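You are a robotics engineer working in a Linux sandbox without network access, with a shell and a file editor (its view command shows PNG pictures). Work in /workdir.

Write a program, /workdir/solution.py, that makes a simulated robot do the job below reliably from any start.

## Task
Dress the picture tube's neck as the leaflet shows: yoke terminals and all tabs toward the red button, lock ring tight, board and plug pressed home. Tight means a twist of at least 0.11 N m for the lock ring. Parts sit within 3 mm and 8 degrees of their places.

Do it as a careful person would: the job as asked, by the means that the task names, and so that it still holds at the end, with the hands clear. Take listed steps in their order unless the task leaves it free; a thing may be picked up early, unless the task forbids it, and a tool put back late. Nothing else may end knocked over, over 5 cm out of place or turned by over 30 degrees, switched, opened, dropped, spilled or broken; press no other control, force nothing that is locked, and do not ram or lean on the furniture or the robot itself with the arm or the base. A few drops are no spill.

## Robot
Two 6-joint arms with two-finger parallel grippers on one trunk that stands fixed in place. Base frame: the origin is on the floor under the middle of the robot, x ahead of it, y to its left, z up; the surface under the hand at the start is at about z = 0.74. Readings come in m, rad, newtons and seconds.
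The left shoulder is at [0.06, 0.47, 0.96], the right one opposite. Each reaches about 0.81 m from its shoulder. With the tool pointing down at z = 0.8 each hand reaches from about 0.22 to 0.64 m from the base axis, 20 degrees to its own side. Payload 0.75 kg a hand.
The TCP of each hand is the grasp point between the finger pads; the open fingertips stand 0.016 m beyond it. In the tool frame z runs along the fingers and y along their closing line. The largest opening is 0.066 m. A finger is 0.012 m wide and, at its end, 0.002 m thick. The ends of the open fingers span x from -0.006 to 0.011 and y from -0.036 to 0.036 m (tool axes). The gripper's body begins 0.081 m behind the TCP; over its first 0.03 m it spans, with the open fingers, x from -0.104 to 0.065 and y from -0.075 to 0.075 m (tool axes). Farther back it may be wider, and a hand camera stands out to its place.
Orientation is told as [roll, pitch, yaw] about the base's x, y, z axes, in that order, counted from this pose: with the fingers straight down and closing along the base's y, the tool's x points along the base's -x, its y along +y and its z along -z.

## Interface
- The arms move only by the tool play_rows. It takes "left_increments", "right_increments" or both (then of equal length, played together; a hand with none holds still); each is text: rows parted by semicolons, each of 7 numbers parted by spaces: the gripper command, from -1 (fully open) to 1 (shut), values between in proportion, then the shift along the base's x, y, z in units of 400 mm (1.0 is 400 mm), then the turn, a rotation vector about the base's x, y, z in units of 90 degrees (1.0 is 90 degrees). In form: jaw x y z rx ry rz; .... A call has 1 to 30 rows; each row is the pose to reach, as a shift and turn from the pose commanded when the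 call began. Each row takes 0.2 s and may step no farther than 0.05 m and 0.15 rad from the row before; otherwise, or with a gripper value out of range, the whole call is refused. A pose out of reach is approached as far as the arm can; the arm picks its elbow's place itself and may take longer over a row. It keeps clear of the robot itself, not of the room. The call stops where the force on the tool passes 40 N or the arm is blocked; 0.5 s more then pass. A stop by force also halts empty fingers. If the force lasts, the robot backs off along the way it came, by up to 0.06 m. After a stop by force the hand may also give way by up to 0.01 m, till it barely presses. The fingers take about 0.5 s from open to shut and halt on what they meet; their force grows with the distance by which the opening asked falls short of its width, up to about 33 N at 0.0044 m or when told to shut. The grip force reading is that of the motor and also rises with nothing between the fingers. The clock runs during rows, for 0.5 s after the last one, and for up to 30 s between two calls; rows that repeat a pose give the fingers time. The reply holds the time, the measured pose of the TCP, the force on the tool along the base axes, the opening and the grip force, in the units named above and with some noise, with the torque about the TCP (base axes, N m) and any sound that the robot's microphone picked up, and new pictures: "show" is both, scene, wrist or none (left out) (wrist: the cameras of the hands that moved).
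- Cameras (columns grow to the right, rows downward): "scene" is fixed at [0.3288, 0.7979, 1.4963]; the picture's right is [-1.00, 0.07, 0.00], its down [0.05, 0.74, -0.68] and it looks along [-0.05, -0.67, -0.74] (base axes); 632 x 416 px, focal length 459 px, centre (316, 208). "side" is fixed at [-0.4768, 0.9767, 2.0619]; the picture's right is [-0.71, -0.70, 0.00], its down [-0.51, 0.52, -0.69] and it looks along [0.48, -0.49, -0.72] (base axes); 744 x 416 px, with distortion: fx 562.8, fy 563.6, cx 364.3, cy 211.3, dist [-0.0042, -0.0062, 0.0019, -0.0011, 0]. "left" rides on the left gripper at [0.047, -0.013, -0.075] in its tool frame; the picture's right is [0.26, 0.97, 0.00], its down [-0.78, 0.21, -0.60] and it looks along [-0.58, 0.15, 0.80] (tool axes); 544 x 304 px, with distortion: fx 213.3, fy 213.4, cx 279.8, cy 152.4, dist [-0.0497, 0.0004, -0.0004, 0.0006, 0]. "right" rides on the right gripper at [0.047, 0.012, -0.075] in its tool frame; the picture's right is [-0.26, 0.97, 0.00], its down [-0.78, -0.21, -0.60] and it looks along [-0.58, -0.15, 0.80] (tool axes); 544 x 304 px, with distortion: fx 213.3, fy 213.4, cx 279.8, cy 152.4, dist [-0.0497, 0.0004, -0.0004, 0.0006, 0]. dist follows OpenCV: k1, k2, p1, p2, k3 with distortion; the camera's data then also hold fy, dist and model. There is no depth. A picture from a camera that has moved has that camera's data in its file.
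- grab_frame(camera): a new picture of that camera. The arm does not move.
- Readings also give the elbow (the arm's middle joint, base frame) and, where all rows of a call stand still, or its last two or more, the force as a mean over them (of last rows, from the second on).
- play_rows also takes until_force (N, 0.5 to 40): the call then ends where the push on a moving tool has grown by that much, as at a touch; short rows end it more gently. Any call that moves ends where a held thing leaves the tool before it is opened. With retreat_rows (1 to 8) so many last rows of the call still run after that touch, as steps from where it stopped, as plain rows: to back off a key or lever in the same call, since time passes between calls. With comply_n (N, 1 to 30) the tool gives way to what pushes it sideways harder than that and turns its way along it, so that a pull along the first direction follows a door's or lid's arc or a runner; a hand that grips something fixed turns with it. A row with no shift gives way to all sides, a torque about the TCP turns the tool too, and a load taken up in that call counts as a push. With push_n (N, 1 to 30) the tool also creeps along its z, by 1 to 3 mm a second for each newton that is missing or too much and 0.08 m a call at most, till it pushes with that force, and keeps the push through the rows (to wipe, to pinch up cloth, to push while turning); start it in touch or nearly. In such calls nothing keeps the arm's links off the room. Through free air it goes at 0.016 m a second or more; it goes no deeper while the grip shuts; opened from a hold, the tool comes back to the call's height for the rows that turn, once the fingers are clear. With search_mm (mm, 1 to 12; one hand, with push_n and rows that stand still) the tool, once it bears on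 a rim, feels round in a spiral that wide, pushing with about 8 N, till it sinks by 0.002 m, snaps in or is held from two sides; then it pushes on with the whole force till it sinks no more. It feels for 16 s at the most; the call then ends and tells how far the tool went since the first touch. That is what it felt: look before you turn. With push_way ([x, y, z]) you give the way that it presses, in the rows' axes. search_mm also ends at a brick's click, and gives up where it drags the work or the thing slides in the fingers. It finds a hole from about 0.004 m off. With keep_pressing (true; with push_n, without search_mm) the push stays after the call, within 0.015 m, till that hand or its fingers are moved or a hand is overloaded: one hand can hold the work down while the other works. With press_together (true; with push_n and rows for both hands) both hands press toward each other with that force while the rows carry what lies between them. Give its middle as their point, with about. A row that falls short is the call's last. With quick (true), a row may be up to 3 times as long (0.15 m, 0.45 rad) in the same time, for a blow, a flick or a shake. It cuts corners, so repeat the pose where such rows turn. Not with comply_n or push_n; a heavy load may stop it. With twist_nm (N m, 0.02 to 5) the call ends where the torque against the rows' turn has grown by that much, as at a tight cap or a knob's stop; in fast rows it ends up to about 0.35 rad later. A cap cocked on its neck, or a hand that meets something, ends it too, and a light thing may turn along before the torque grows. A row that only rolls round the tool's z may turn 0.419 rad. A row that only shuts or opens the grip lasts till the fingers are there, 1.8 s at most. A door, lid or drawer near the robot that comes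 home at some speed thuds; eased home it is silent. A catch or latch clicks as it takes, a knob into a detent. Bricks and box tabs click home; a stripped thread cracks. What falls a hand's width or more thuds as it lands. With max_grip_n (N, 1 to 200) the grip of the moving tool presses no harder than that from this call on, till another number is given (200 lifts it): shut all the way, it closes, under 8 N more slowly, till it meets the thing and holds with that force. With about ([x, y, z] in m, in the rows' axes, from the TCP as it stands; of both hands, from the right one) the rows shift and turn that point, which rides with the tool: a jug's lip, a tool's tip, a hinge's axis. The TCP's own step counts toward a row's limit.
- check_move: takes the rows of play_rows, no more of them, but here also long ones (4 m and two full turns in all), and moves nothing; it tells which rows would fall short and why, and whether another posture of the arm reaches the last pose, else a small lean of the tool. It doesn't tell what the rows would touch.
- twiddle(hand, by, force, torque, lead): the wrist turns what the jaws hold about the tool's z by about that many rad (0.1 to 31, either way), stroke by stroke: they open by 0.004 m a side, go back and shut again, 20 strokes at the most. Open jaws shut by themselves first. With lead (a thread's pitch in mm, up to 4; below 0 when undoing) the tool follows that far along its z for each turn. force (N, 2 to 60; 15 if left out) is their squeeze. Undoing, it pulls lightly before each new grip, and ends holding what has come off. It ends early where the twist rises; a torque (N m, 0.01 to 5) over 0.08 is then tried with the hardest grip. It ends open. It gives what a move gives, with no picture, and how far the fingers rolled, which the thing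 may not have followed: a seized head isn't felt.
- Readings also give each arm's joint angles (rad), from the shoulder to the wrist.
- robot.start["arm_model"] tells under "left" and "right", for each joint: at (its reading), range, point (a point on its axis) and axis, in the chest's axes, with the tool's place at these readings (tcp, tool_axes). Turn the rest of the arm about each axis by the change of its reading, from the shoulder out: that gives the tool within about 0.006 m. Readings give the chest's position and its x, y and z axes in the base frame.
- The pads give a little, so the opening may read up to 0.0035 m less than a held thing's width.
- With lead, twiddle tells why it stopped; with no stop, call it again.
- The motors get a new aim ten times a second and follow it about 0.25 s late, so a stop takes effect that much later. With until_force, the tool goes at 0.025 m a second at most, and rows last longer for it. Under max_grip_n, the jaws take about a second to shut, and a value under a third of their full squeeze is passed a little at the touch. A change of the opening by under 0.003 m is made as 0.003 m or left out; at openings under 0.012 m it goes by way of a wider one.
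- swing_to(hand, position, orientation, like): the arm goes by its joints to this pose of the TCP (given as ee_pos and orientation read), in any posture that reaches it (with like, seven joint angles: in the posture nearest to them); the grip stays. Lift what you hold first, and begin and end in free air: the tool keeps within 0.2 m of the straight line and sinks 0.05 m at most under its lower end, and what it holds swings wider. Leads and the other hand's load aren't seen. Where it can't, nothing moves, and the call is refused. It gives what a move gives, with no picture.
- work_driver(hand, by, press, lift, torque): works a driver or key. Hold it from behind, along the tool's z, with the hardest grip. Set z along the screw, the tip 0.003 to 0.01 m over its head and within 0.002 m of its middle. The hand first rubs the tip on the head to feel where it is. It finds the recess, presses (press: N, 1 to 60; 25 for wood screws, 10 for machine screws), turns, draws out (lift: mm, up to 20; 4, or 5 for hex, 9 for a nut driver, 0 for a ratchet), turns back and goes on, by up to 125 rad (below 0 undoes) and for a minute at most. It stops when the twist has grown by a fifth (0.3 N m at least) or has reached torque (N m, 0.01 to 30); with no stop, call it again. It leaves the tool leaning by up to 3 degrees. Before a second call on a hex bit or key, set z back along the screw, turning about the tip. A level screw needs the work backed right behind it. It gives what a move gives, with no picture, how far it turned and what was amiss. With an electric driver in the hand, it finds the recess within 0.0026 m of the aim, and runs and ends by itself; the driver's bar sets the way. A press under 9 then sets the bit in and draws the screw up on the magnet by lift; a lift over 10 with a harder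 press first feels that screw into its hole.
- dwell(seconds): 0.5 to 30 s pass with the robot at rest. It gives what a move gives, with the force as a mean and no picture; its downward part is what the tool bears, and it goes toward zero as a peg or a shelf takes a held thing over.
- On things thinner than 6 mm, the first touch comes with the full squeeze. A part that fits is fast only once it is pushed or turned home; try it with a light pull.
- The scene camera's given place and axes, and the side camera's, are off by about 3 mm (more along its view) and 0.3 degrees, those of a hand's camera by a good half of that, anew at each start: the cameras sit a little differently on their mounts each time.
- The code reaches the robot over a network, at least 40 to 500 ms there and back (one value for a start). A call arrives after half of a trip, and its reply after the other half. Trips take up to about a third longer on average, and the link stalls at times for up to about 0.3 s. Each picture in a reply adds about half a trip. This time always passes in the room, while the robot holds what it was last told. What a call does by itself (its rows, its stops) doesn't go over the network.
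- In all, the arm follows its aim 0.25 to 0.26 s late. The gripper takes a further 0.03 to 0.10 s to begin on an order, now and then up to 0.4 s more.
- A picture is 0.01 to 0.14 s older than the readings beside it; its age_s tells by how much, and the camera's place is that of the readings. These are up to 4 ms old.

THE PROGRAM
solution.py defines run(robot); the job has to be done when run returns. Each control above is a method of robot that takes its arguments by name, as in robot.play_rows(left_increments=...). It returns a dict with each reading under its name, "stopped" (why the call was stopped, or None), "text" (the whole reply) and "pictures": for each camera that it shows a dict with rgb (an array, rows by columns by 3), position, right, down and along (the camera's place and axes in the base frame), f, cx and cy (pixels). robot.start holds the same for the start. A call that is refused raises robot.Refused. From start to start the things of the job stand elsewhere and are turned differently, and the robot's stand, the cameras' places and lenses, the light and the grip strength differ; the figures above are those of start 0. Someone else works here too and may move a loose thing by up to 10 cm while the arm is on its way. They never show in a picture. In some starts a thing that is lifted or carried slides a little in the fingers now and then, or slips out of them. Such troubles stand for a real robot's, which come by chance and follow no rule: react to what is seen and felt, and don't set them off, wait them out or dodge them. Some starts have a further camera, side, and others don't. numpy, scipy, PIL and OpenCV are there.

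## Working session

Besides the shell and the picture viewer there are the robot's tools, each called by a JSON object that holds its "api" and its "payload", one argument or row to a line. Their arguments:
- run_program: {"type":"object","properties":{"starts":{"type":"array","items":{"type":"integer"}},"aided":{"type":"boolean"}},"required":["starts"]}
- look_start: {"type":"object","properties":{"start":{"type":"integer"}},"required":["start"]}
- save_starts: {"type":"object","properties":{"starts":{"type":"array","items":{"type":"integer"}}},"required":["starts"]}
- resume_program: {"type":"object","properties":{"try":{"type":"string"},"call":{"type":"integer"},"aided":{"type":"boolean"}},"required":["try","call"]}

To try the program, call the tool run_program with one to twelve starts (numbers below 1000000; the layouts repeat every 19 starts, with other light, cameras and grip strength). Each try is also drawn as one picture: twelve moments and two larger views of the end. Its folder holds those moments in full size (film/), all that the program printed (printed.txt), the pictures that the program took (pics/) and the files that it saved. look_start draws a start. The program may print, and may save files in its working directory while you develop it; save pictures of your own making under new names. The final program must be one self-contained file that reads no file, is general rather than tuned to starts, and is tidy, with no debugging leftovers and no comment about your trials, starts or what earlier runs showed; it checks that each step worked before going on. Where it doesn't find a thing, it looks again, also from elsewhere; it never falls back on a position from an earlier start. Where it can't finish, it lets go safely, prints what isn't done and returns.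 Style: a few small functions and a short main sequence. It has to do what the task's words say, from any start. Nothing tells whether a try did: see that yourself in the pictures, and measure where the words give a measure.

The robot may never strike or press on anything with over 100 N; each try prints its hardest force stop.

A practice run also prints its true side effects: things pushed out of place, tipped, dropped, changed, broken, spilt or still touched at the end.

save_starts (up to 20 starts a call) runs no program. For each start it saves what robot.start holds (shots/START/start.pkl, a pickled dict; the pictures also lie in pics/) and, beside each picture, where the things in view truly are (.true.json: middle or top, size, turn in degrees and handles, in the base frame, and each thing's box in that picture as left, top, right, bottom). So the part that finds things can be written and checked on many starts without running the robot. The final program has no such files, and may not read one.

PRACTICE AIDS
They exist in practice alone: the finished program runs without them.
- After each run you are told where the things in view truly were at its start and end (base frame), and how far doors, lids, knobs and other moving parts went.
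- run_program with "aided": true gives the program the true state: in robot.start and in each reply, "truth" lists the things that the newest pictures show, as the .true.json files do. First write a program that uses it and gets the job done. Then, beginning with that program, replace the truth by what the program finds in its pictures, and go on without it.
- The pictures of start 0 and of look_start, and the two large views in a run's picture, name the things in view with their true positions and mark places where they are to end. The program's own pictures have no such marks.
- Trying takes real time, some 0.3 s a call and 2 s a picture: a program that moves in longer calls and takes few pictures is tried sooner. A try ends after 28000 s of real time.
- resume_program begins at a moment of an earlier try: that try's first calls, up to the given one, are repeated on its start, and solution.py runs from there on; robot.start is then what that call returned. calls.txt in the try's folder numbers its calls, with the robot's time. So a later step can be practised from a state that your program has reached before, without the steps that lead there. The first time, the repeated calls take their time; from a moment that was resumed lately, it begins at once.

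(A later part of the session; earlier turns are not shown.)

```bash
cd /workdir; cat src/30_vision.py src/40_map.py
```

```text
# ---------------------------------------------------------------- seeing

# Colours are told by the logarithms of red / green, of green / blue and of the brightness.
# Hues: angle, its spread, least strength. Greys: least and most brightness, least red / green, most strength.
HUES = {"red": (8, 20, 0.6), "orange": (54, 14, 0.8), "yellow": (84, 13, 0.8), "green": (135, 25, 0.5),
        "blue": (-132, 25, 0.42), "wood": (66, 20, 0.4), "brass": (70, 20, 0.33), "copper": (38, 20, 0.3),
        "felt": (115, 30, 0.25)}
GREYS = {"black": (0, 4.25, -0.1, 0.15), "dark": (0, 4.0, -1, 0.3), "slate": (3.4, 4.45, -0.09, 0.15),
         "grey": (3.9, 5.15, -0.09, 0.15), "glass": (4.35, 6, -0.13, 0.17), "cream": (4.4, 6, -0.07, 0.26),
         "white": (4.4, 6, -0.1, 0.2), "pale": (4, 6, -0.09, 0.17), "shade": (0, 4.15, -1, 0.45)}
ALIKE = ["grey", "glass", "cream", "white", "pale"]  # an edge between two of these need not show
MAT_COLOUR = np.array([96, 102, 98])
EDGE_NOISE = 0.6


def tones(rgb):
    red, green, blue = np.moveaxis(np.log(rgb + 6), -1, 0)
    return red - green - 0.12, green - blue - 0.12, (red + green + blue) / 3


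def likeness(rgb, colour):
    """How well colours match a named one, from 0 to 1."""
    a, b, light = tones(rgb)
    if colour in HUES:
        hue, spread, least = HUES[colour]
        off = abs(wrap(np.arctan2(b, a) - hue * DEG)) / DEG
        return ramp(off, spread * 1.4, spread * 0.7) * ramp(np.hypot(a, b), least * 0.75, least * 1.15)
    if colour in GREYS:
        low, high, warm, most = GREYS[colour]
        bright = ramp(light, 4.3, 5.25) if colour == "white" else ramp(np.minimum(light - low, high - light), -0.15, 0.15)
        return bright * ramp(a, warm - 0.035, warm + 0.035) * ramp(np.hypot(a, b), most + 0.05, most - 0.05)
    return 0 * light


def balanced(rgb, samples):
    """A picture scaled so that the job board has its usual colour. samples: the board's pixels in this camera so far."""
    pixels = rgb[::9, ::9].reshape(-1, 3)
    a, b, light = tones(pixels)
    samples.append(pixels[(abs(a + 0.21) < 0.11) & (abs(b + 0.11) < 0.12) & (abs(light - 4.65) < 0.45)])
    pixels = np.concatenate(samples[:12])
    return rgb * (MAT_COLOUR / np.median(pixels, 0)).astype(np.float32) if len(pixels) > 50 else rgb


class View:
    """A picture with its lens. Points and poses given to it are in the camera's frame."""

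    def __init__(self, picture, arm=None):
        self.arm, self.q = arm, arm and arm.q
        self.pose = arm.camera_at(self.q) if arm else camera_pose(picture)
        self.focal = np.array([picture["f"], picture.get("fy", picture["f"])])
        self.centre = np.array([picture["cx"], picture["cy"]])
        self.lens = picture.get("dist", np.zeros(5))
        rgb = balanced(cv2.GaussianBlur(picture["rgb"].astype(np.float32), (0, 0), 0.7), arm.tints if arm else [])
        self.image = np.dstack([rgb, np.ones(rgb.shape[:2], np.float32)])

    def hide(self, shape, pose):
        """Mark the part of the picture that a shape covers as unseen."""
        rows, columns = self.image.shape[:2]
        flat = (np.stack(np.meshgrid(np.arange(1, columns, 3), np.arange(1, rows, 3)), -1) - self.centre) / self.focal
        straight = flat
        for _ in range(3):
            straight = flat / (1 + self.lens[0] * np.square(straight).sum(-1, keepdims=True))
        rays = np.dstack([straight, np.ones(flat.shape[:2])])
        free = np.isinf(cast(rays.reshape(-1, 3), [(shape, pose)])[0]).reshape(flat.shape[:2])
        self.image[..., 3] *= cv2.resize(free.astype(np.float32), (columns, rows))

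    def project(self, points):
        flat = points[..., :2] / np.maximum(points[..., 2:], MM)
        k1, k2, p1, p2, k3 = self.lens
        r = np.minimum(np.square(flat).sum(-1, keepdims=True), 4)
        scale = 1 + r * (k1 + r * (k2 + r * k3)) + 2 * (flat @ [p2, p1])[..., None]
        return (flat * scale + r * [p2, p1]) * self.focal + self.centre

    def sample(self, pixels):
        """Colours at a grid of pixels, and whether they are seen."""
        values = cv2.remap(self.image, np.clip(pixels, -9, 9999).astype(np.float32), None, cv2.INTER_LINEAR)
        return values[..., :3], values[..., 3] > 0.9


def match(view, shape, guesses, plane, reach):
    """Slide each guess over a plane, up to reach either way: its best score by colours, and its pose there."""
    points = apply(guesses[::3], shape.points).reshape(-1, 3)
    shadow = points * (spot(plane) @ plane[:3, 2] / (points @ plane[:3, 2]))[:, None]
    half = min(abs(apply(inverse(plane), shadow)).max(), 1.6 * shape.size) + 6 * MM
    cells = 18 if reach > half / 2 else 30
    step, rim, side = half / cells, int(reach / half * cells) + 1, 2 * cells + 1
    ticks = np.arange(-cells - rim, cells + rim + 1) * step
    grid = np.stack(np.meshgrid(ticks, ticks, indexing="ij"), -1) @ plane[:3, :2].T + spot(plane)
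    rgb, seen = view.sample(view.project(grid))
    likes = {colour: likeness(rgb, colour) * seen for colour in shape.colours}
    if max(like.sum() for like in likes.values()) < 0.03 * side ** 2:
        return np.zeros(len(guesses)), guesses
    rays = grid[rim:-rim, rim:-rim].reshape(-1, 3)
    colours = np.array([cast(rays, [(shape, guess)])[1] for guess in guesses]).reshape(-1, side, side)
    scores, weights = 0.0, 1e-6
    for colour, like in likes.items():
        inside = colours == colour
        around = ndimage.maximum_filter(inside, (1, *[1 + 2 * (cells // 9)] * 2)) & ~inside
        within, beside = np.split(mean_under(like, seen, np.concatenate([inside, around])), 2, axis=1)
        weight = np.sqrt(inside.sum((1, 2)))
        scores, weights = scores + weight * (within - beside), weights + weight.mean()
    places = np.column_stack(np.divmod(scores.argmax(0), 2 * rim + 1))
    return scores.max(0) / weights, shifted(guesses, (places - rim) * step @ plane[:3, :2].T)


def mean_under(values, seen, masks):
    """Mean of the seen values under each mask, for every place of the mask."""
    masks = masks.astype(np.float32)
    total, count = (np.array([cv2.matchTemplate(image.astype(np.float32), mask, cv2.TM_CCORR).ravel() for mask in masks]).T
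                    for image in (values, seen))
    return total / np.maximum(count, 0.7 * masks.sum((1, 2)) + 1e-6)


def expected_edges(view, shape, pose, others):
    """Points of a shape where the colour should change. With each: whether it is on a lower rim, whether on a
    round solid, its pixel, the edge's normal there, and the colours before and after."""
    eye = spot(inverse(pose))
    rows = []
    for solid in (solid for solid in shape.solids if solid.rounding is not None):
        for points, along in solid.edges(eye, max(2.5 * length(eye - shape.level * Z) / view.focal[0], MM)):
            across = unit(np.cross(points - eye, along))
            square = np.where(along[:, 2] > 0.5, abs(across).sum(1) if isinstance(solid, Block) else 1,
                              abs(across[:, 2]) + length(across[:, :2]))
            rows.append(np.column_stack([points, along, across, solid.rounding * MM * (square - 1),
                                         points[:, 2] < solid.low + 1e-6, np.full(len(points), isinstance(solid, Pipe))]))
    points, along, across, cut, lower, circular = np.hsplit(np.concatenate(rows), [3, 6, 9, 10, 11])
    reach = length(points - eye)
    (deep_a, a), (deep_b, b) = (cast(apply(pose, points + sign * across * reach[:, None] / view.focal[0]),
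                                     [(shape, pose), *others]) for sign in (-0.4, 0.4))
    points = points + across * cut * np.clip(30 * (np.minimum(deep_a, 2) - np.minimum(deep_b, 2)), -1, 1)[:, None]
    pixels, ahead, aside = (view.project(apply(pose, points + 0.1 * MM * way)) for way in (0, along, across))
    normals = unit(ahead - pixels)[:, ::-1] * [-1, 1]
    normals *= np.sign(((aside - pixels) * normals).sum(1))[:, None]
    keep = (a != b) & (np.maximum(deep_a, deep_b) > 1 - MM / reach)
    keep &= view.sample(pixels[:, None] + normals[:, None] * np.array([[-3], [3]]))[1].all(1)
    return [values[keep] for values in (points, lower, circular, pixels, normals, a, b)]


def find_edges(view, pixels, normals, before, after, width):
    """How far along each normal the one colour turns into the other, and whether it does."""
    ticks = np.arange(-width - 3, width + 3.1, 0.5)
    rgb, seen = view.sample(pixels[:, None] + normals[:, None] * ticks[:, None])
    profile = np.zeros(seen.shape)
    for colour in {*before, *after}:
        profile += likeness(rgb, colour) * (1.0 * (before == colour) - (after == colour))[:, None]
    total, middle = np.cumsum(profile, 1), np.arange(6, len(ticks) - 6)
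    first, second = (total[:, middle - 1] - total[:, middle - 6]) / 5, (total[:, middle + 5] - total[:, middle]) / 5
    contrast = length(np.log(rgb[:, middle - 3] + 6) - np.log(rgb[:, middle + 3] + 6))
    grey = np.isin([before, after], ["grey", "pale"]).any(0)[:, None] * np.maximum(first, -second)
    steps = first - second + 0.3 * (1 + grey) * ramp(contrast, 0.1, 0.7) - 0.15 * abs(ticks[middle]) / width
    steps *= seen[:, middle - 4] & seen[:, middle + 4]
    rough = ticks[middle[steps.argmax(1)]]
    fine = rough
    for _ in range(2):
        rgb = view.sample(pixels[:, None] + normals[:, None] * (fine[:, None] + np.arange(-2.5, 2.6, 0.5))[..., None])[0]
        change = rgb[:, :1] - rgb[:, -1:]
        share = np.clip(((rgb - rgb[:, -1:]) * change).sum(2) / (np.square(change).sum(2) + 1e-6), 0, 1)
        fine = fine - 2.5 + (share[:, 1:] + share[:, :-1]).sum(1) / 4
    return fine, (steps.max(1) > 0.35) & (abs(fine - rough) < 1.8) & (length(change[:, 0]) > 9)


@dataclass
class Sighting:
    """A pose in a camera's frame. For a nudge of it, base + slope @ nudge is the misfit to the picture."""
    arm: "Arm"
    q: np.ndarray
    pose: np.ndarray
    base: np.ndarray
    slope: np.ndarray
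    count: int  # edge points that the picture bears out
    share: float  # the same as a share of those that should show

    def misfit(self, view, pose):
        """The misfit for a pose in the base frame."""
        return self.base + offset(view.pose @ self.pose, pose) @ self.slope.T


def fit(view, shape, guess, spread, pivot, others=(), widths=(5, 3, 2)):
    """Fit a shape's edges to the picture. spread: how far off the guess may be, in the pivot's frame on the shape."""
    state, spread = np.zeros(8), np.append(spread, [0.3, 0.6])

    def placed(change):
        return guess @ pivot @ nudge(change) @ inverse(pivot)

    def misfit(poses, extras):
        """Edges look a little swollen, and dark lower rims a little high: two extra unknowns."""
        local = np.where(circular, points @ turn(Z, heading(inverse(pose) @ poses)), points)
        model = view.project(apply(poses, local + lower * MM * Z * (0.5 + extras[:, 1, None, None])))
        return ((model - pixels) * normals).sum(-1) + extras[:, :1] * outward

    for width in widths:
        pose = placed(state)
        points, lower, circular, pixels, normals, before, after = expected_edges(view, shape, pose, others)
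        if len(points) < 12:
            return None
        shift, found = find_edges(view, pixels, normals, before, after, width)
        if found.sum() < 10:
            return None
        due = (found | ~(np.isin(before, ALIKE) & np.isin(after, ALIKE))).sum()
        outward = (1.0 * np.isin(before, shape.colours) - np.isin(after, shape.colours))[found]
        pixels = pixels + normals * shift[:, None]
        points, lower, circular, pixels, normals = (v[found] for v in (points, lower, circular, pixels, normals))
        for scale in (width / 2, width / 3, width / 5):
            errors, slopes = linearise(lambda step: misfit(placed(state + step), (state + step)[:, 6:]), 8)
            weights = 1 / np.hypot(1, errors / scale) / EDGE_NOISE
            state -= np.linalg.lstsq(np.vstack([slopes * weights[:, None], np.diag(1 / spread)]),
                                     np.append(errors * weights, state / spread), rcond=None)[0]
    best = placed(state)
    errors, slopes = linearise(lambda step: misfit(best @ nudge(step[:, 2:]), state[6:] + step[:, :2]), 8)
    prior = np.column_stack([np.eye(2, 8), state[6:]]) / spread[6:, None]
    root = np.linalg.qr(np.vstack([np.column_stack([slopes, errors]) * weights[:, None], prior]), "r")[2:8, 2:]
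    count = (abs(errors) < 0.9).sum()
    return Sighting(view.arm, view.q, best, *blurred(root, best, points.mean(0), 0.008 if circular.any() else 0.025),
                    count, count / due)


def blurred(root, pose, middle, scale):
    """Base and slope of a fit, weakened by what the camera's pose and the shape's scale round its middle may be off."""
    ray = middle - spot(inverse(pose))
    doubt = np.diag([(0.15 * MM + 0.001 * length(ray)) ** 2] * 3 + [(0.8 * DEG) ** 2] * 3)
    doubt[:3, :3] += np.outer(ray, ray) * scale ** 2
    slope = np.hstack([root[:, :3], root[:, 3:6] + root[:, :3] @ (middle @ SKEW).reshape(3, 3)])
    root = np.linalg.solve(np.linalg.cholesky(np.eye(6) + slope @ doubt @ slope.T), root)
    return root[:, 6], root[:, :6]


def pads_seen(view, pose):
    """How much lighter than its surroundings the board is where its solder pads would be. They tell its ends apart."""
    points = SOLDER_PADS[:, None] + 3 * MM * np.array([0 * X, X, Y, -X, -Y])
    rgb, seen = view.sample(view.project(apply(inverse(view.pose) @ pose, points)))
    return np.mean(tones(rgb)[2] @ [1, -0.25, -0.25, -0.25, -0.25] * seen.all(1))


def share_seen(view, shape, pose, others):
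    """How much of a shape, posed in the base frame, is near enough, in the picture and not behind other things."""
    points = apply(inverse(view.pose) @ pose, shape.points[::1 + len(shape.points) // 60])
    if view.arm and length(points).min() > 0.38:
        return 0.0
    return np.mean(view.sample(view.project(points)[None])[1][0] & (cast(points, others)[0] > 0.97))

# ---------------------------------------------------------------- where things are

MAT = 0.748
LEVELS = MAT + np.array([0, 8, -8]) * MM  # the job board, the rests on it, the table beside it
FLAT = np.array([60 * MM, 60 * MM, 0.2 * MM, 0.2 * DEG, 0.2 * DEG, 1.0])
LOOSE = np.array([60 * MM, 60 * MM, 8 * MM, 15 * DEG, 15 * DEG, 1.0])


def lying(name):
    """How a thing lies on a spot at the origin."""
    return frame((-8 * MM, 0, 6 * MM), turn(Y, np.pi / 2)) if name == "plug" else frame()


@functools.cache
def attitudes(name):
    """Rotations that cover all the ways in which a thing could lie. Rings look the same upside down."""
    shape, step = SHAPES[name], 22.5 * DEG
    return np.array([turn(Z, toward) @ turn(Y, tip) @ turn(Z, spin)
                     for tip in np.arange(5 if shape.height < 13 * MM else 9) * step
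                     for toward in np.linspace(0, 2 * np.pi, 1 + int(15.5 * np.sin(tip) + 0.01), endpoint=False)
                     for spin in np.arange(0, max(shape.period, step) - 1e-6, step)])


@dataclass(eq=False)
class Mark:
    """A thing at rest, seen in one picture or more. spread: how far it may be from the expected pose."""
    name: str
    pose: np.ndarray
    expected: np.ndarray
    spread: np.ndarray
    sightings: list = field(default_factory=list)
    votes: np.ndarray = 0.0  # how well the pictures so far agree with each way that it might be turned
    examined: bool = False  # whether close pictures have settled how it lies
    home: bool = False  # whether it has been screwed or pressed home

    @property
    def shape(self):
        return SHAPES[self.name]

    @property
    def middle(self):
        return spot(self.pose @ frame(self.shape.level * Z))

    def note(self, sighting):
        """Keep a sighting in place of any from the same spot, and only so many in all."""
        kept = [s for s in self.sightings if s.arm is not sighting.arm or abs(s.q - sighting.q).max() > 0.04]
        self.sightings = kept[:8] + kept[8:][-8:] + [sighting]

    def reset(self, pose):
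        """Start afresh at another pose."""
        self.pose, self.expected, self.sightings = pose, pose, []

    def seen_in(self, view):
        return any(sighting.q is view.q for sighting in self.sightings)

    def lay_flat(self):
        """Take the thing to lie flat from now on, if it nearly does on one of the known levels."""
        foot = self.pose @ inverse(lying(self.name))
        level = LEVELS[abs(LEVELS - foot[2, 3]).argmin()]
        if abs(level - foot[2, 3]) < 3.5 * MM and slant(foot) < 6 * DEG:
            self.expected, self.spread = upright([*foot[:2, 3], level], heading(foot)) @ lying(self.name), FLAT


def level_offset(mark, pose):
    """Like offset, but in level axes whichever way the thing lies."""
    level = frame(spot(mark.expected))
    return offset(level, pose @ inverse(mark.expected) @ level)


def sighting_misfits(arm, pairs):
    """Misfits of (mark, sighting) pairs, and their slopes along the arm's errors and the marks' nudges."""
    marks, seen, base, slope, q = map(np.array, zip(*[(mark.pose, s.pose, s.base, s.slope, s.q) for mark, s in pairs]))

    def misfit(steps):
        cameras = arm.camera_at(q, arm.errors + steps[:, None, 6:])
        return base + (slope @ offset(cameras @ seen, marks @ nudge(steps[:, None]))[..., None])[..., 0]

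    return linearise(misfit, 6 + len(arm.errors))


def adjust(arms, marks, rounds=2):
    """Find the poses of the marks and the arms' reading errors that explain all sightings best."""
    count = len(ERROR_SPREAD)
    slots = {mark: 2 * count + 6 * i + np.arange(6) for i, mark in enumerate(marks)}
    for _ in range(rounds):
        matrix, pull = np.zeros((2 * count + 6 * len(marks),) * 2), np.zeros(2 * count + 6 * len(marks))

        def add(columns, errors, slopes, weight=1.0):
            matrix[np.ix_(columns, columns)] += weight * slopes.T @ slopes
            pull[columns] += weight * slopes.T @ errors

        for mark in marks:
            add(slots[mark], *linearise(lambda step: level_offset(mark, mark.pose @ nudge(step)) / mark.spread, 6))
        for i, arm in enumerate(arms):
            own = i * count + np.arange(count)
            add(own, arm.errors / ERROR_SPREAD, np.diag(1 / ERROR_SPREAD))
            pairs = [(mark, s) for mark in marks for s in mark.sightings if s.arm is arm]
            for (mark, _), errors, slopes in zip(pairs, *sighting_misfits(arm, pairs)) if pairs else ():
                add(np.append(slots[mark], own), errors, slopes, 1 / np.sqrt(1 + errors @ errors / 8))
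        step = -np.linalg.solve(matrix, pull)
        for i, arm in enumerate(arms):
            arm.errors = arm.errors + step[i * count:(i + 1) * count]
        for mark in marks:
            mark.pose = mark.pose @ nudge(step[slots[mark]] * [1, 1, 1, 1, 1, mark.shape.period != ROUND])
```

```bash
cd /workdir; cat src/50_bench.py src/55_ways.py
```

```text
# ---------------------------------------------------------------- the bench

ORDER = ["cushion", "yoke", "red ring", "red ring", "spacer", "blue ring", "blue ring", "spacer",
         "yellow ring", "yellow ring", "lock ring", "board", "plug"]
MAGNETS = ["red ring", "blue ring", "yellow ring"]
ON_RESTS = {"cushion", "spacer", *MAGNETS}
TILE = 0.1
TILES = np.array(list(itertools.product(np.arange(0.23, 0.6, TILE), np.arange(-0.55, 0.7, TILE), [MAT])))


class Bench:
    """What stands where, as far as the cameras have shown it."""

    def __init__(self, robot):
        self.robot = robot
        self.arms = [Arm(robot, name) for name in ("left", "right")]
        self.marks, self.loose, self.stack = [], [], []
        self.fixtures = [(PLATFORM, frame())]
        self.rough, self.setbacks, self.last_seen = True, 0, TILES.mean(0)

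    @property
    def tube(self):
        return next((mark for mark in self.stack + self.loose if mark.name == "tube"), None)

    @property
    def top(self):
        return max(mark.pose[2, 3] + mark.shape.height for mark in self.stack)

    @property
    def tall(self):
        """The loose parts that a hand could knock over."""
        return [mark for mark in self.loose if mark.name == "yoke"]

    def on_neck(self, pose):
        return length(spot(pose - self.tube.pose)[:2]) < 20 * MM

    def missing(self):
        found = [mark.name for mark in self.loose + self.stack] + [arm.held for arm in self.arms]
        return [name for name in dict.fromkeys(["tube"] + ORDER) if found.count(name) < (["tube"] + ORDER).count(name)]

    def standing(self, without=None):
        """Shapes and poses of all that stands on the table."""
        things = [(mark.shape, mark.pose) for mark in self.loose + self.stack if mark is not without]
        return things + self.fixtures + ([(LEAFLET, frame(spot(self.tube.pose)))] if self.tube else [])

    def room_at(self, place, without=None):
        """How far a place on the table is from the nearest thing."""
        return min(shape.distance(pose, place[None] + 5 * MM * Z)[0] for shape, pose in self.standing(without))

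    def scenery(self, view, without=None):
        """The same in a camera's frame, with what its hand holds."""
        camera, arm = inverse(view.pose), view.arm
        held = [(SHAPES[arm.held], inverse(arm.eye) @ arm.grip)] if arm and arm.held else []
        return [(shape, camera @ pose) for shape, pose in self.standing(without)] + held

    def add(self, group, name, pose, spread, sightings=()):
        mark = Mark(name, pose, pose, spread, [s for s in sightings if s.arm])
        self.marks.append(mark)
        group.append(mark)
        return mark

    def update(self, *views):
        self.marks = [mark for mark in self.marks if mark.sightings or mark in self.loose + self.stack]
        adjust(self.arms, self.marks, 4 if self.rough else 2)
        for view in (view for view in views if view.arm):
            view.pose = view.arm.camera_at(view.q)
        for mark in self.loose:
            if mark.spread is LOOSE and len(mark.sightings) > 2 and not self.rough:
                mark.lay_flat()

    def slide(self, view, name, pose, reach, step=20 * DEG):
        """Scores by colours for a thing near a pose, for each way of turning it, and its poses."""
        shape, camera = SHAPES[name], inverse(view.pose)
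        plane = frame(spot(pose @ frame(shape.level * Z)))
        period = 2 * np.pi if name == "plug" else shape.period
        yaws = wrap(np.arange(0, period - 1e-6, step), period) if period else np.zeros(1)
        scores, poses = match(view, shape, camera @ plane @ upright(0 * Z, yaws) @ inverse(plane) @ pose, camera @ plane, reach)
        return scores, view.pose @ poses

    def best_slide(self, *arguments):
        return max(zip(*self.slide(*arguments)), key=lambda found: found[0])

    def measure(self, view, name, pose, others, flat):
        """Fit a thing that stands near a pose to a picture."""
        spread = [4 * MM, 4 * MM, 2 * MM, 2 * DEG, 2 * DEG, 10 * DEG] if flat else \
            [4 * MM, 4 * MM, 8 * MM, 8 * DEG, 8 * DEG, 10 * DEG]
        level = inverse(pose) @ frame(spot(pose @ frame(SHAPES[name].level * Z)))
        sighting = fit(view, SHAPES[name], inverse(view.pose) @ pose, spread, level, others)
        return sighting if sighting and sighting.share > 0.5 else None

    def recheck(self, view, mark):
        """Measure a loose thing anew, turn it the way that the pictures favour, or strike it off if it is gone."""
        others = self.scenery(view, mark)
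        seen = share_seen(view, mark.shape, mark.pose, others)
        if seen < 0.55:
            return
        scores, poses = self.slide(view, mark.name, mark.pose, 45 * MM if self.rough else 9 * MM)
        mark.votes = 0.8 * mark.votes + scores * (seen / length(spot(view.pose) - mark.middle)) ** 3
        best = 0 if mark.examined else mark.votes.argmax()
        flat = mark.spread is FLAT and not self.rough
        if scores[best] > 0.2 and (sighting := self.measure(view, mark.name, poses[best], others, flat)):
            if gap(mark.pose, poses[best])[1] > 30 * DEG:
                self.rough or print("   turned", mark.name, round(scores[best], 2), gap(mark.pose, poses[best])[1] / DEG)  # dev
                mark.reset(poses[best])
                mark.votes = np.roll(mark.votes, -best)
            mark.note(sighting)
        elif seen > 0.9 and scores.max() < 0.15 and not self.rough:
            self.loose.remove(mark)
            print("   lost", mark.name, scores.max())  # dev

    def observe(self, view, wholly=False):
        """Take in a hand's picture: measure the things in it anew, and look for those that are missing.
        Of the parts on the neck only the yoke and the uppermost are measured, unless the stack is wanted wholly."""
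        for mark in list(self.loose):
            self.recheck(view, mark)
        for mark in self.stack:
            wanted = mark.name in ("tube", "yoke") or mark is self.stack[-1] or wholly and mark.name in MAGNETS
            if wanted and length(spot(view.pose) - mark.middle) < 0.4:
                if sighting := self.measure(view, mark.name, mark.pose, self.scenery(view, mark), True):
                    mark.note(sighting)
        self.update(view)
        for mark in self.loose:
            if not self.rough and mark.seen_in(view) and length(mark.sightings[-1].misfit(view, mark.pose)) > 12:
                print("   shifted", mark.name, length(mark.sightings[-1].misfit(view, mark.pose)))  # dev
                mark.sightings, mark.spread, mark.examined = mark.sightings[-1:], LOOSE, False
                self.update(view)
        wanted = [name for name in self.missing() if not self.rough or name in ["tube", *MAGNETS]]
        self.discover([view], wanted + [mark.name for mark in self.tall if not mark.seen_in(view) and not self.rough])
        return view

    def stack_shift(self, view):
        """How far beside its mapped place the tube with its parts stands, going by this picture alone."""
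        slopes, errors = [np.diag(1 / np.array([1.2, 1.2, 0.8])) / MM], [np.zeros(3)]
        for mark in self.stack:
            for s in (s for s in mark.sightings if s.q is view.q):
                errors.append(s.misfit(view, mark.pose))
                slopes.append(s.slope[:, :3] @ mark.pose[:3, :3].T)
                VERBOSE and print("      ", mark.name, round(s.share, 2), errors[-1] @ errors[-1])  # dev
        return -np.linalg.lstsq(np.vstack(slopes), np.concatenate(errors), rcond=None)[0]

    def candidates(self, view, name):
        """Poses anywhere in a picture where the colours suggest a thing."""
        for tile in TILES:
            near = not view.arm or length(tile - spot(view.pose)) < 0.43
            if near and (not self.tube or length(tile - self.tube.middle) < 0.55):
                pose = frame(tile + 8 * MM * Z * (name in ON_RESTS)) @ lying(name)
                score, pose = self.best_slide(view, name, pose, TILE / 2, np.pi)
                for _ in range(2 * (score > 0.25)):
                    score, pose = self.best_slide(view, name, pose, SHAPES[name].size / 4 + 3 * MM)
                if score > 0.4 and share_seen(view, SHAPES[name], pose, self.scenery(view)) > 0.8:
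                    yield pose

    def discover(self, views, names):
        """Search whole pictures for things. The tall yoke is believed first, then what the pictures agree on best."""
        finds = []
        for view, name in itertools.product(views, names if self.tube else {"tube"} & {*names}):
            for pose in self.candidates(view, name):
                if not any(name == find[1] and length(spot(pose - find[2])) < 10 * MM for find in finds):
                    scores = [self.best_slide(other, name, pose, 12 * MM)[0] for other in views
                              if share_seen(other, SHAPES[name], pose, self.scenery(other)) > 0.7]
                    finds += [(sum(scores) / (len(scores) + 0.2), name, pose, view)]
        wanted = set(names)
        for score, name, pose, view in sorted(finds, key=lambda find: (find[1] != "yoke", -find[0])):
            taken = any(length((mark.middle - spot(pose))[:2]) < max(mark.shape.radius, SHAPES[name].radius) / 2
                        for mark in self.loose + self.stack)
            stale = [mark for mark in self.tall if mark.name == name]
            if score > 0.33 and name in wanted and not taken and all(gap(mark.pose, pose)[0] < 0.13 for mark in stale):
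                if sighting := self.measure(view, name, pose, self.scenery(view, *stale), False):
                    self.loose = [mark for mark in self.loose if mark not in stale]
                    self.add(self.loose, name, pose, FLAT if self.rough else LOOSE, [sighting])
                    wanted -= {name} - {*self.missing()}
                    self.rough or print("   found", name, round(score, 2), spot(pose) * 1e3, heading(pose) / DEG)  # dev
                    self.update(*views)

    def fit_together(self, views, mark, pose):
        """Fit a thing to several pictures: how much they bear it out, its pose, and the sightings."""
        for _ in range(3):
            pairs = [(view, sighting) for view in views
                     if (sighting := self.measure(view, mark.name, pose, self.scenery(view, mark), False))]
            errors, slopes = linearise(lambda steps: np.hstack(
                [steps / LOOSE] + [sighting.misfit(view, pose @ nudge(steps)) for view, sighting in pairs]), 6)
            pose = pose @ nudge(-np.linalg.lstsq(slopes, errors, rcond=None)[0])
        support = sum(s.count * s.share ** 0.5 / np.hypot(1, length(s.misfit(view, pose)) / 20) for view, s in pairs)
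        return support, pose, [sighting for _, sighting in pairs]

    def identify(self, views, mark):
        """Settle how a thing lies by trying every way on close pictures."""
        shape, middle, eyes = mark.shape, mark.middle, np.array([spot(view.pose) for view in views])
        for axes, reach in ((attitudes(mark.name)[::5], 35 * MM), (attitudes(mark.name), 7 * MM)):
            scores, rays = 0, []
            for view in views:
                camera = inverse(view.pose)
                score, poses = match(view, shape, camera @ frame(middle, axes) @ frame(-shape.level * Z),
                                     camera @ frame(middle), reach)
                scores = scores + score / len(views)
                rays.append(unit(spot(poses @ frame(shape.level * Z))) @ camera[:3, :3])
            across = np.eye(3) - np.einsum("vgi,vgj->gvij", rays, rays)
            middles = middle + np.linalg.solve(across.sum(1) + 0.01 * np.eye(3),
                                               np.einsum("gvij,vj->gi", across, eyes - middle)[..., None])[..., 0]
            middle = middles[scores.argmax()]
        starts = []
        for i in np.argsort(-scores)[:60]:
            pose = frame(middles[i], axes[i]) @ frame(-shape.level * Z)
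            starts += [pose] * all(gap(pose, other)[1] > 30 * DEG for other in starts)
        trials = [self.fit_together(views, mark, pose) for pose in starts[:10]]
        VERBOSE and print("   identify", [(round(t[0]), round(t[1][2, 2], 1)) for t in trials])  # dev
        _, mark.pose, mark.sightings = max(trials, key=lambda trial: trial[0])
        if mark.name == "board":
            flips = mark.pose @ upright(0 * Z, np.array([0, np.pi]))
            pose = max(flips, key=lambda pose: sum(pads_seen(view, pose) for view in views))
            print("   pads", [round(sum(pads_seen(view, pose) for view in views), 2) for pose in flips])  # dev
            _, mark.pose, mark.sightings = self.fit_together(views, mark, pose)
        mark.expected, mark.spread, mark.examined = mark.pose, LOOSE, True
        self.update()

    def review(self, views):
        """Measure everything again, now that the arms' errors are roughly known. Forget what only one picture shows."""
        self.update(*views)
        self.rough = False
        for mark in self.marks:
            mark.sightings = []
        for mark in self.loose:
            for view in views:
                others = self.scenery(view, mark)
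                if share_seen(view, mark.shape, mark.pose, others) > 0.55:
                    mark.sightings += filter(None, [self.measure(view, mark.name, mark.pose, others, mark.spread is FLAT)])
        self.loose = [mark for mark in self.loose if mark.sightings]
        self.update()


# ---------------------------------------------------------------- ways through the room

PARK = np.array([-0.1, -0.39, 1.8, 0, 1.73, 0])
# Where the left hand goes to see the table from a safe height: x, y, yaw and lean. The right hand mirrors it.
STATIONS = [(0.32, 0.42, 0, -20), (0.40, 0.40, -70, -15), (0.30, 0.30, 40, -15), (0.36, 0.24, -30, -25),
            (0.42, 0.28, -120, -5), (0.33, 0.14, -60, 0), (0.29, 0.15, 10, -10), (0.28, 0.05, -10, 0)]
SWEEP = np.array([0.6, 0.6, 0.5, 0.2, 0.2, 0.12])  # about how far the hand moves for a radian of each joint
DETOURS = np.array([[swivel, -rise, -bend, 0, 0, 0] for swivel in (0, -0.15, 0.15)
                    for rise, bend in ((0.15, 0), (0.3, 0), (0.5, 0), (0.3, -0.2), (0.5, -0.4), (0.1, 0.2))])


def clearance(bench, arm, q, opening=None, without=None):
    """The least room that the arm has at any of these joint readings; with an opening, its fingers and load as well."""
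    tool, (elbow, wrist, _) = arm.tool_at(q), arm.links(q)
    groups = [(apply(tool, HAND.points), 2 * MM), (np.linspace(elbow, wrist, 8), 42 * MM)]
    if opening is not None:
        groups.append((apply(tool, fingers(opening).points), 0))
        if arm.held and arm.held != without:
            groups.append((apply(tool @ arm.grip, SHAPES[arm.held].points), 0))
    points = np.concatenate([group.reshape(-1, 3) for group, _ in groups])
    margins = np.concatenate([np.full(group.size // 3, margin) for group, margin in groups])
    floor = points[:, 2] - LEVELS.min()
    if bench.tube:
        floor = np.minimum(floor, JOB_BOARD.distance(frame(spot(bench.tube.pose)), points))
    least = (floor - margins + 3 * MM * (margins == 0)).min()
    for shape, pose in bench.standing(without):
        near = length(points - spot(pose)) < shape.size + 0.08
        if near.any():
            least = min(least, (shape.distance(pose, points[near]) - margins[near]).min())
    return least


def stretch(a, b):
    """Joint readings, close together, from a to b."""
    return np.linspace(a, b, 3 + int(abs(b - a) @ SWEEP / 0.02))


def route(bench, arm, goal):
    """Joint readings by way of which the arm gets to its goal with room to spare, or None."""
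    @functools.cache
    def room(q):
        return clearance(bench, arm, np.array(q), arm.width)

    def detours(q):
        lifted = arm.joints_for(shifted(arm.tool_at(q), np.outer([0.04, 0.08, 0.14, 0.2], Z)), q[3])
        options = [*lifted, *(q + DETOURS), np.r_[q[0], PARK[1:3], q[3:]], PARK]
        return [q] + [option for option in options if arm.room(option) > 0 and room(tuple(option)) > 25 * MM]

    @functools.cache
    def clear(a, b):
        path = stretch(np.array(a), np.array(b))
        if a[4] * b[4] < 0:
            return clearance(bench, arm, path, arm.width) > 70 * MM
        near_end = min(room(a), room(b), 26 * MM) - 4 * MM
        return clearance(bench, arm, path[1:-1], arm.width) > near_end and \
            (len(path) < 10 or clearance(bench, arm, path[4:-4], arm.width) > 18 * MM)

    routes = [np.array([arm.q, a, b, goal]) for a, b in itertools.product(detours(arm.q), detours(goal))]
    for stops in sorted(routes, key=lambda stops: (abs(np.diff(stops, axis=0)) @ SWEEP).sum()):
        if all(clear(*map(tuple, stops[i:i + 2])) for i in (0, 2, 1)):
            return stops[1:]
    return None


def swing_along(arm, goal):
    """Swing to the goal, in shorter parts where the tool would stray far from the straight line."""
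    if abs(goal - arm.q).max() < 0.03:
        return
    path = spot(arm.forward(stretch(arm.q, goal)))
    straight = np.linspace(path[0], path[-1], len(path))
    if length(path - straight).max() > 0.13 or path[:, 2].min() < straight[:, 2].min() - 0.025:
        swing_along(arm, (arm.q + goal) / 2)
        swing_along(arm, goal)
    elif not arm.swing(goal):
        raise Trouble(f"the {arm.name} arm was stopped: {arm.reply['stopped']}")


def travel(bench, arm, goal):
    """Take an arm to these joint readings, with the other one out of the way."""
    for other in bench.arms:
        if other is not arm and abs(other.q - PARK).max() > 0.1 and goal is not PARK:
            travel(bench, other, PARK)
    stops = route(bench, arm, goal)
    if stops is None:
        raise Trouble(f"the {arm.name} arm finds no free way")
    for stop in stops:
        swing_along(arm, stop)


def park(bench):
    for arm in bench.arms:
        travel(bench, arm, PARK)


def awkwardness(arm, q):
    """A cost for joint readings: high near the limits and near a straight wrist, endless past them."""
    room, bend = arm.room(q), abs(q[..., 4])
    return np.where((room > 0.03) & (bend > 0.15), ramp(room, 0.2, 0) ** 2 + ramp(bend, 0.45, 0.15) ** 2, np.inf)


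def cheapest(costs, surcharge, tries=400):
    """Index and amount of the lowest cost, counting a surcharge that is dear to work out. The index may be None."""
    best, least = None, np.inf
    for flat in np.argsort(costs, axis=None)[:tries]:
        index = np.unravel_index(flat, costs.shape)
        if costs[index] >= least - 0.05:
            break
        if (total := costs[index] + surcharge(index)) < least:
            best, least = index, total
    return best, least


def unless(good):
    return 0.0 if good else np.inf


def tightness(bench, arm, q, opening, without, least, roomy):
    """A cost for joint readings that bring the hand close to things, endless where the fingers have less than least."""
    slack = clearance(bench, arm, q, opening, without) - least
    if slack < 0:
        return np.inf
    room = clearance(bench, arm, q, None, without)
    return 2 * ramp(slack, 1.5 * MM, 0) + 2 * ramp(room, roomy, 3 * MM) ** 2 + unless(room > 3 * MM)


def inspect(bench, point, distance, toward, slope, arms=None, wholly=False):
    """Look at a point, as nearly as can be from this distance, from the side given by a heading and at a slope."""
    arms = arms or bench.arms
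    yaws, leans, farther = np.meshgrid(np.arange(0, 360, 15) * DEG, np.arange(-36, 50, 12) * DEG, [0, 0.03, 0.06, 0.1])
    sight, axes = unit(np.array([-0.27, 0, 1])), hand_axes(yaws, leans)
    q = np.array([arm.joints_for(frame(point, axes) @ frame(-spot(arm.eye) - np.multiply.outer(distance + farther, sight)))
                  for arm in arms])
    wanted = -turn(Z, toward) @ turn(Y, np.pi / 2 - slope) @ Z
    costs = 3 * angle_between(axes @ sight, wanted) ** 2 + 6 * farther + [
        awkwardness(arm, its) + 0.5 * (abs(arm.q - PARK).max() < 0.1) for arm, its in zip(arms, q)]
    best, _ = cheapest(costs, lambda i: unless(clearance(bench, arms[i[0]], q[i], arms[i[0]].width) > 20 * MM))
    if best is None:
        return None
    travel(bench, arms[best[0]], q[best])
    return bench.observe(arms[best[0]].look(), wholly)


# ---------------------------------------------------------------- looking for things

def glance(bench, arm):
    return bench.observe(arm.look())


def examine(bench, mark):
    """Look at a loose thing closely from three sides and settle how it lies. It is struck off if it is not there."""
    first = np.pi / 2 * np.sign(mark.middle[1])
    views = [inspect(bench, mark.middle, 0.11 + 0.7 * mark.shape.size, first + side, 60 * DEG) for side in (0, 2.1, -2.1)]
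    views = [view for view in views if view]
    if mark in bench.loose and views:
        bench.update(*views)
        bench.identify(views, mark)
        fitted = any(other.name == mark.name and length(other.middle - mark.middle) < 2 * MM for other in bench.stack)
        if fitted or len(mark.sightings) < len(views) / 2:
            bench.loose.remove(mark)
        print("   examined", mark.name, spot(mark.pose) * 1e3, "slant %.0f" % (slant(mark.pose) / DEG), [round(s.share, 2) for s in mark.sightings])  # dev


def search(bench, name, around):
    """Look over the table bit by bit, outward from a point, till no thing of this kind is missing."""
    tube = spot(bench.tube.pose)
    grid = [tube + (x, y, 0) for x in np.arange(-0.2, 0.21, 0.05) for y in np.arange(-0.45, 0.46, 0.05)]
    grid = [place for place in grid if bench.room_at(place) > -3 * MM]
    for side in (0, np.pi):
        places = sorted(grid, key=lambda place: length(place - around))
        while places and name in bench.missing():
            place = places.pop(0)
            if view := inspect(bench, place, 0.24, np.arctan2(*(place - tube)[1::-1]) + side, 70 * DEG):
                places = [place for place in places if length(place - spot(view.pose)) > 0.31 or
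                          share_seen(view, SHAPES[name], frame(place) @ lying(name), bench.scenery(view)) < 0.9]


def mind_tall(bench):
    """Before a hand goes low, see from a safe height that nothing tall has been moved."""
    for mark in bench.tall:
        inspect(bench, mark.middle, 0.22, np.pi, 70 * DEG)
        search(bench, mark.name, mark.middle)


def scan(bench, arm):
    """Pictures of an arm's half of the table from a safe height."""
    views = []
    for x, y, yaw, lean in STATIONS:
        swing_along(arm, arm.joints_for(frame((x, -arm.side * y, 0.99), hand_axes(-arm.side * yaw * DEG, lean * DEG))))
        views.append(glance(bench, arm))
    swing_along(arm, PARK)
    return views


def survey(bench):
    """Map the table, and learn the arms' reading errors on the way."""
    park(bench)
    bench.discover([View(bench.robot.grab_frame(camera="scene")["pictures"]["scene"])], ["tube"])
    views = [view for arm in bench.arms for view in scan(bench, arm)]
    bench.review(views)
    bench.discover(views, bench.missing() + ["holder"])
    bench.review(views)
    if not bench.tube:
        raise Lost("the picture tube is not to be seen")
    bench.stack.append(bench.loose.pop(bench.loose.index(bench.tube)))
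    for arm, (side, slope) in itertools.product(bench.arms, ((0.2, 30), (1.2, 55), (2, 35))):
        inspect(bench, spot(bench.tube.pose) + 0.13 * Z, 0.2, np.pi + arm.side * side, slope * DEG, [arm])
    for name in bench.missing():
        search(bench, name, spot(bench.tube.pose) + 0.2 * X)
    for mark in [mark for mark in bench.loose if mark.name == "plug"]:
        examine(bench, mark)
    for mark in list(bench.loose):
        if mark.name in ON_RESTS and mark.pose[2, 3] > MAT + 4 * MM:
            bench.fixtures.append((REST, upright([*mark.pose[:2, 3], LEVELS[1]], heading(bench.tube.pose))))
        elif mark.name == "holder":
            bench.fixtures.append((mark.shape, upright([*mark.pose[:2, 3], MAT], heading(mark.pose))))
            bench.loose.remove(mark)
```

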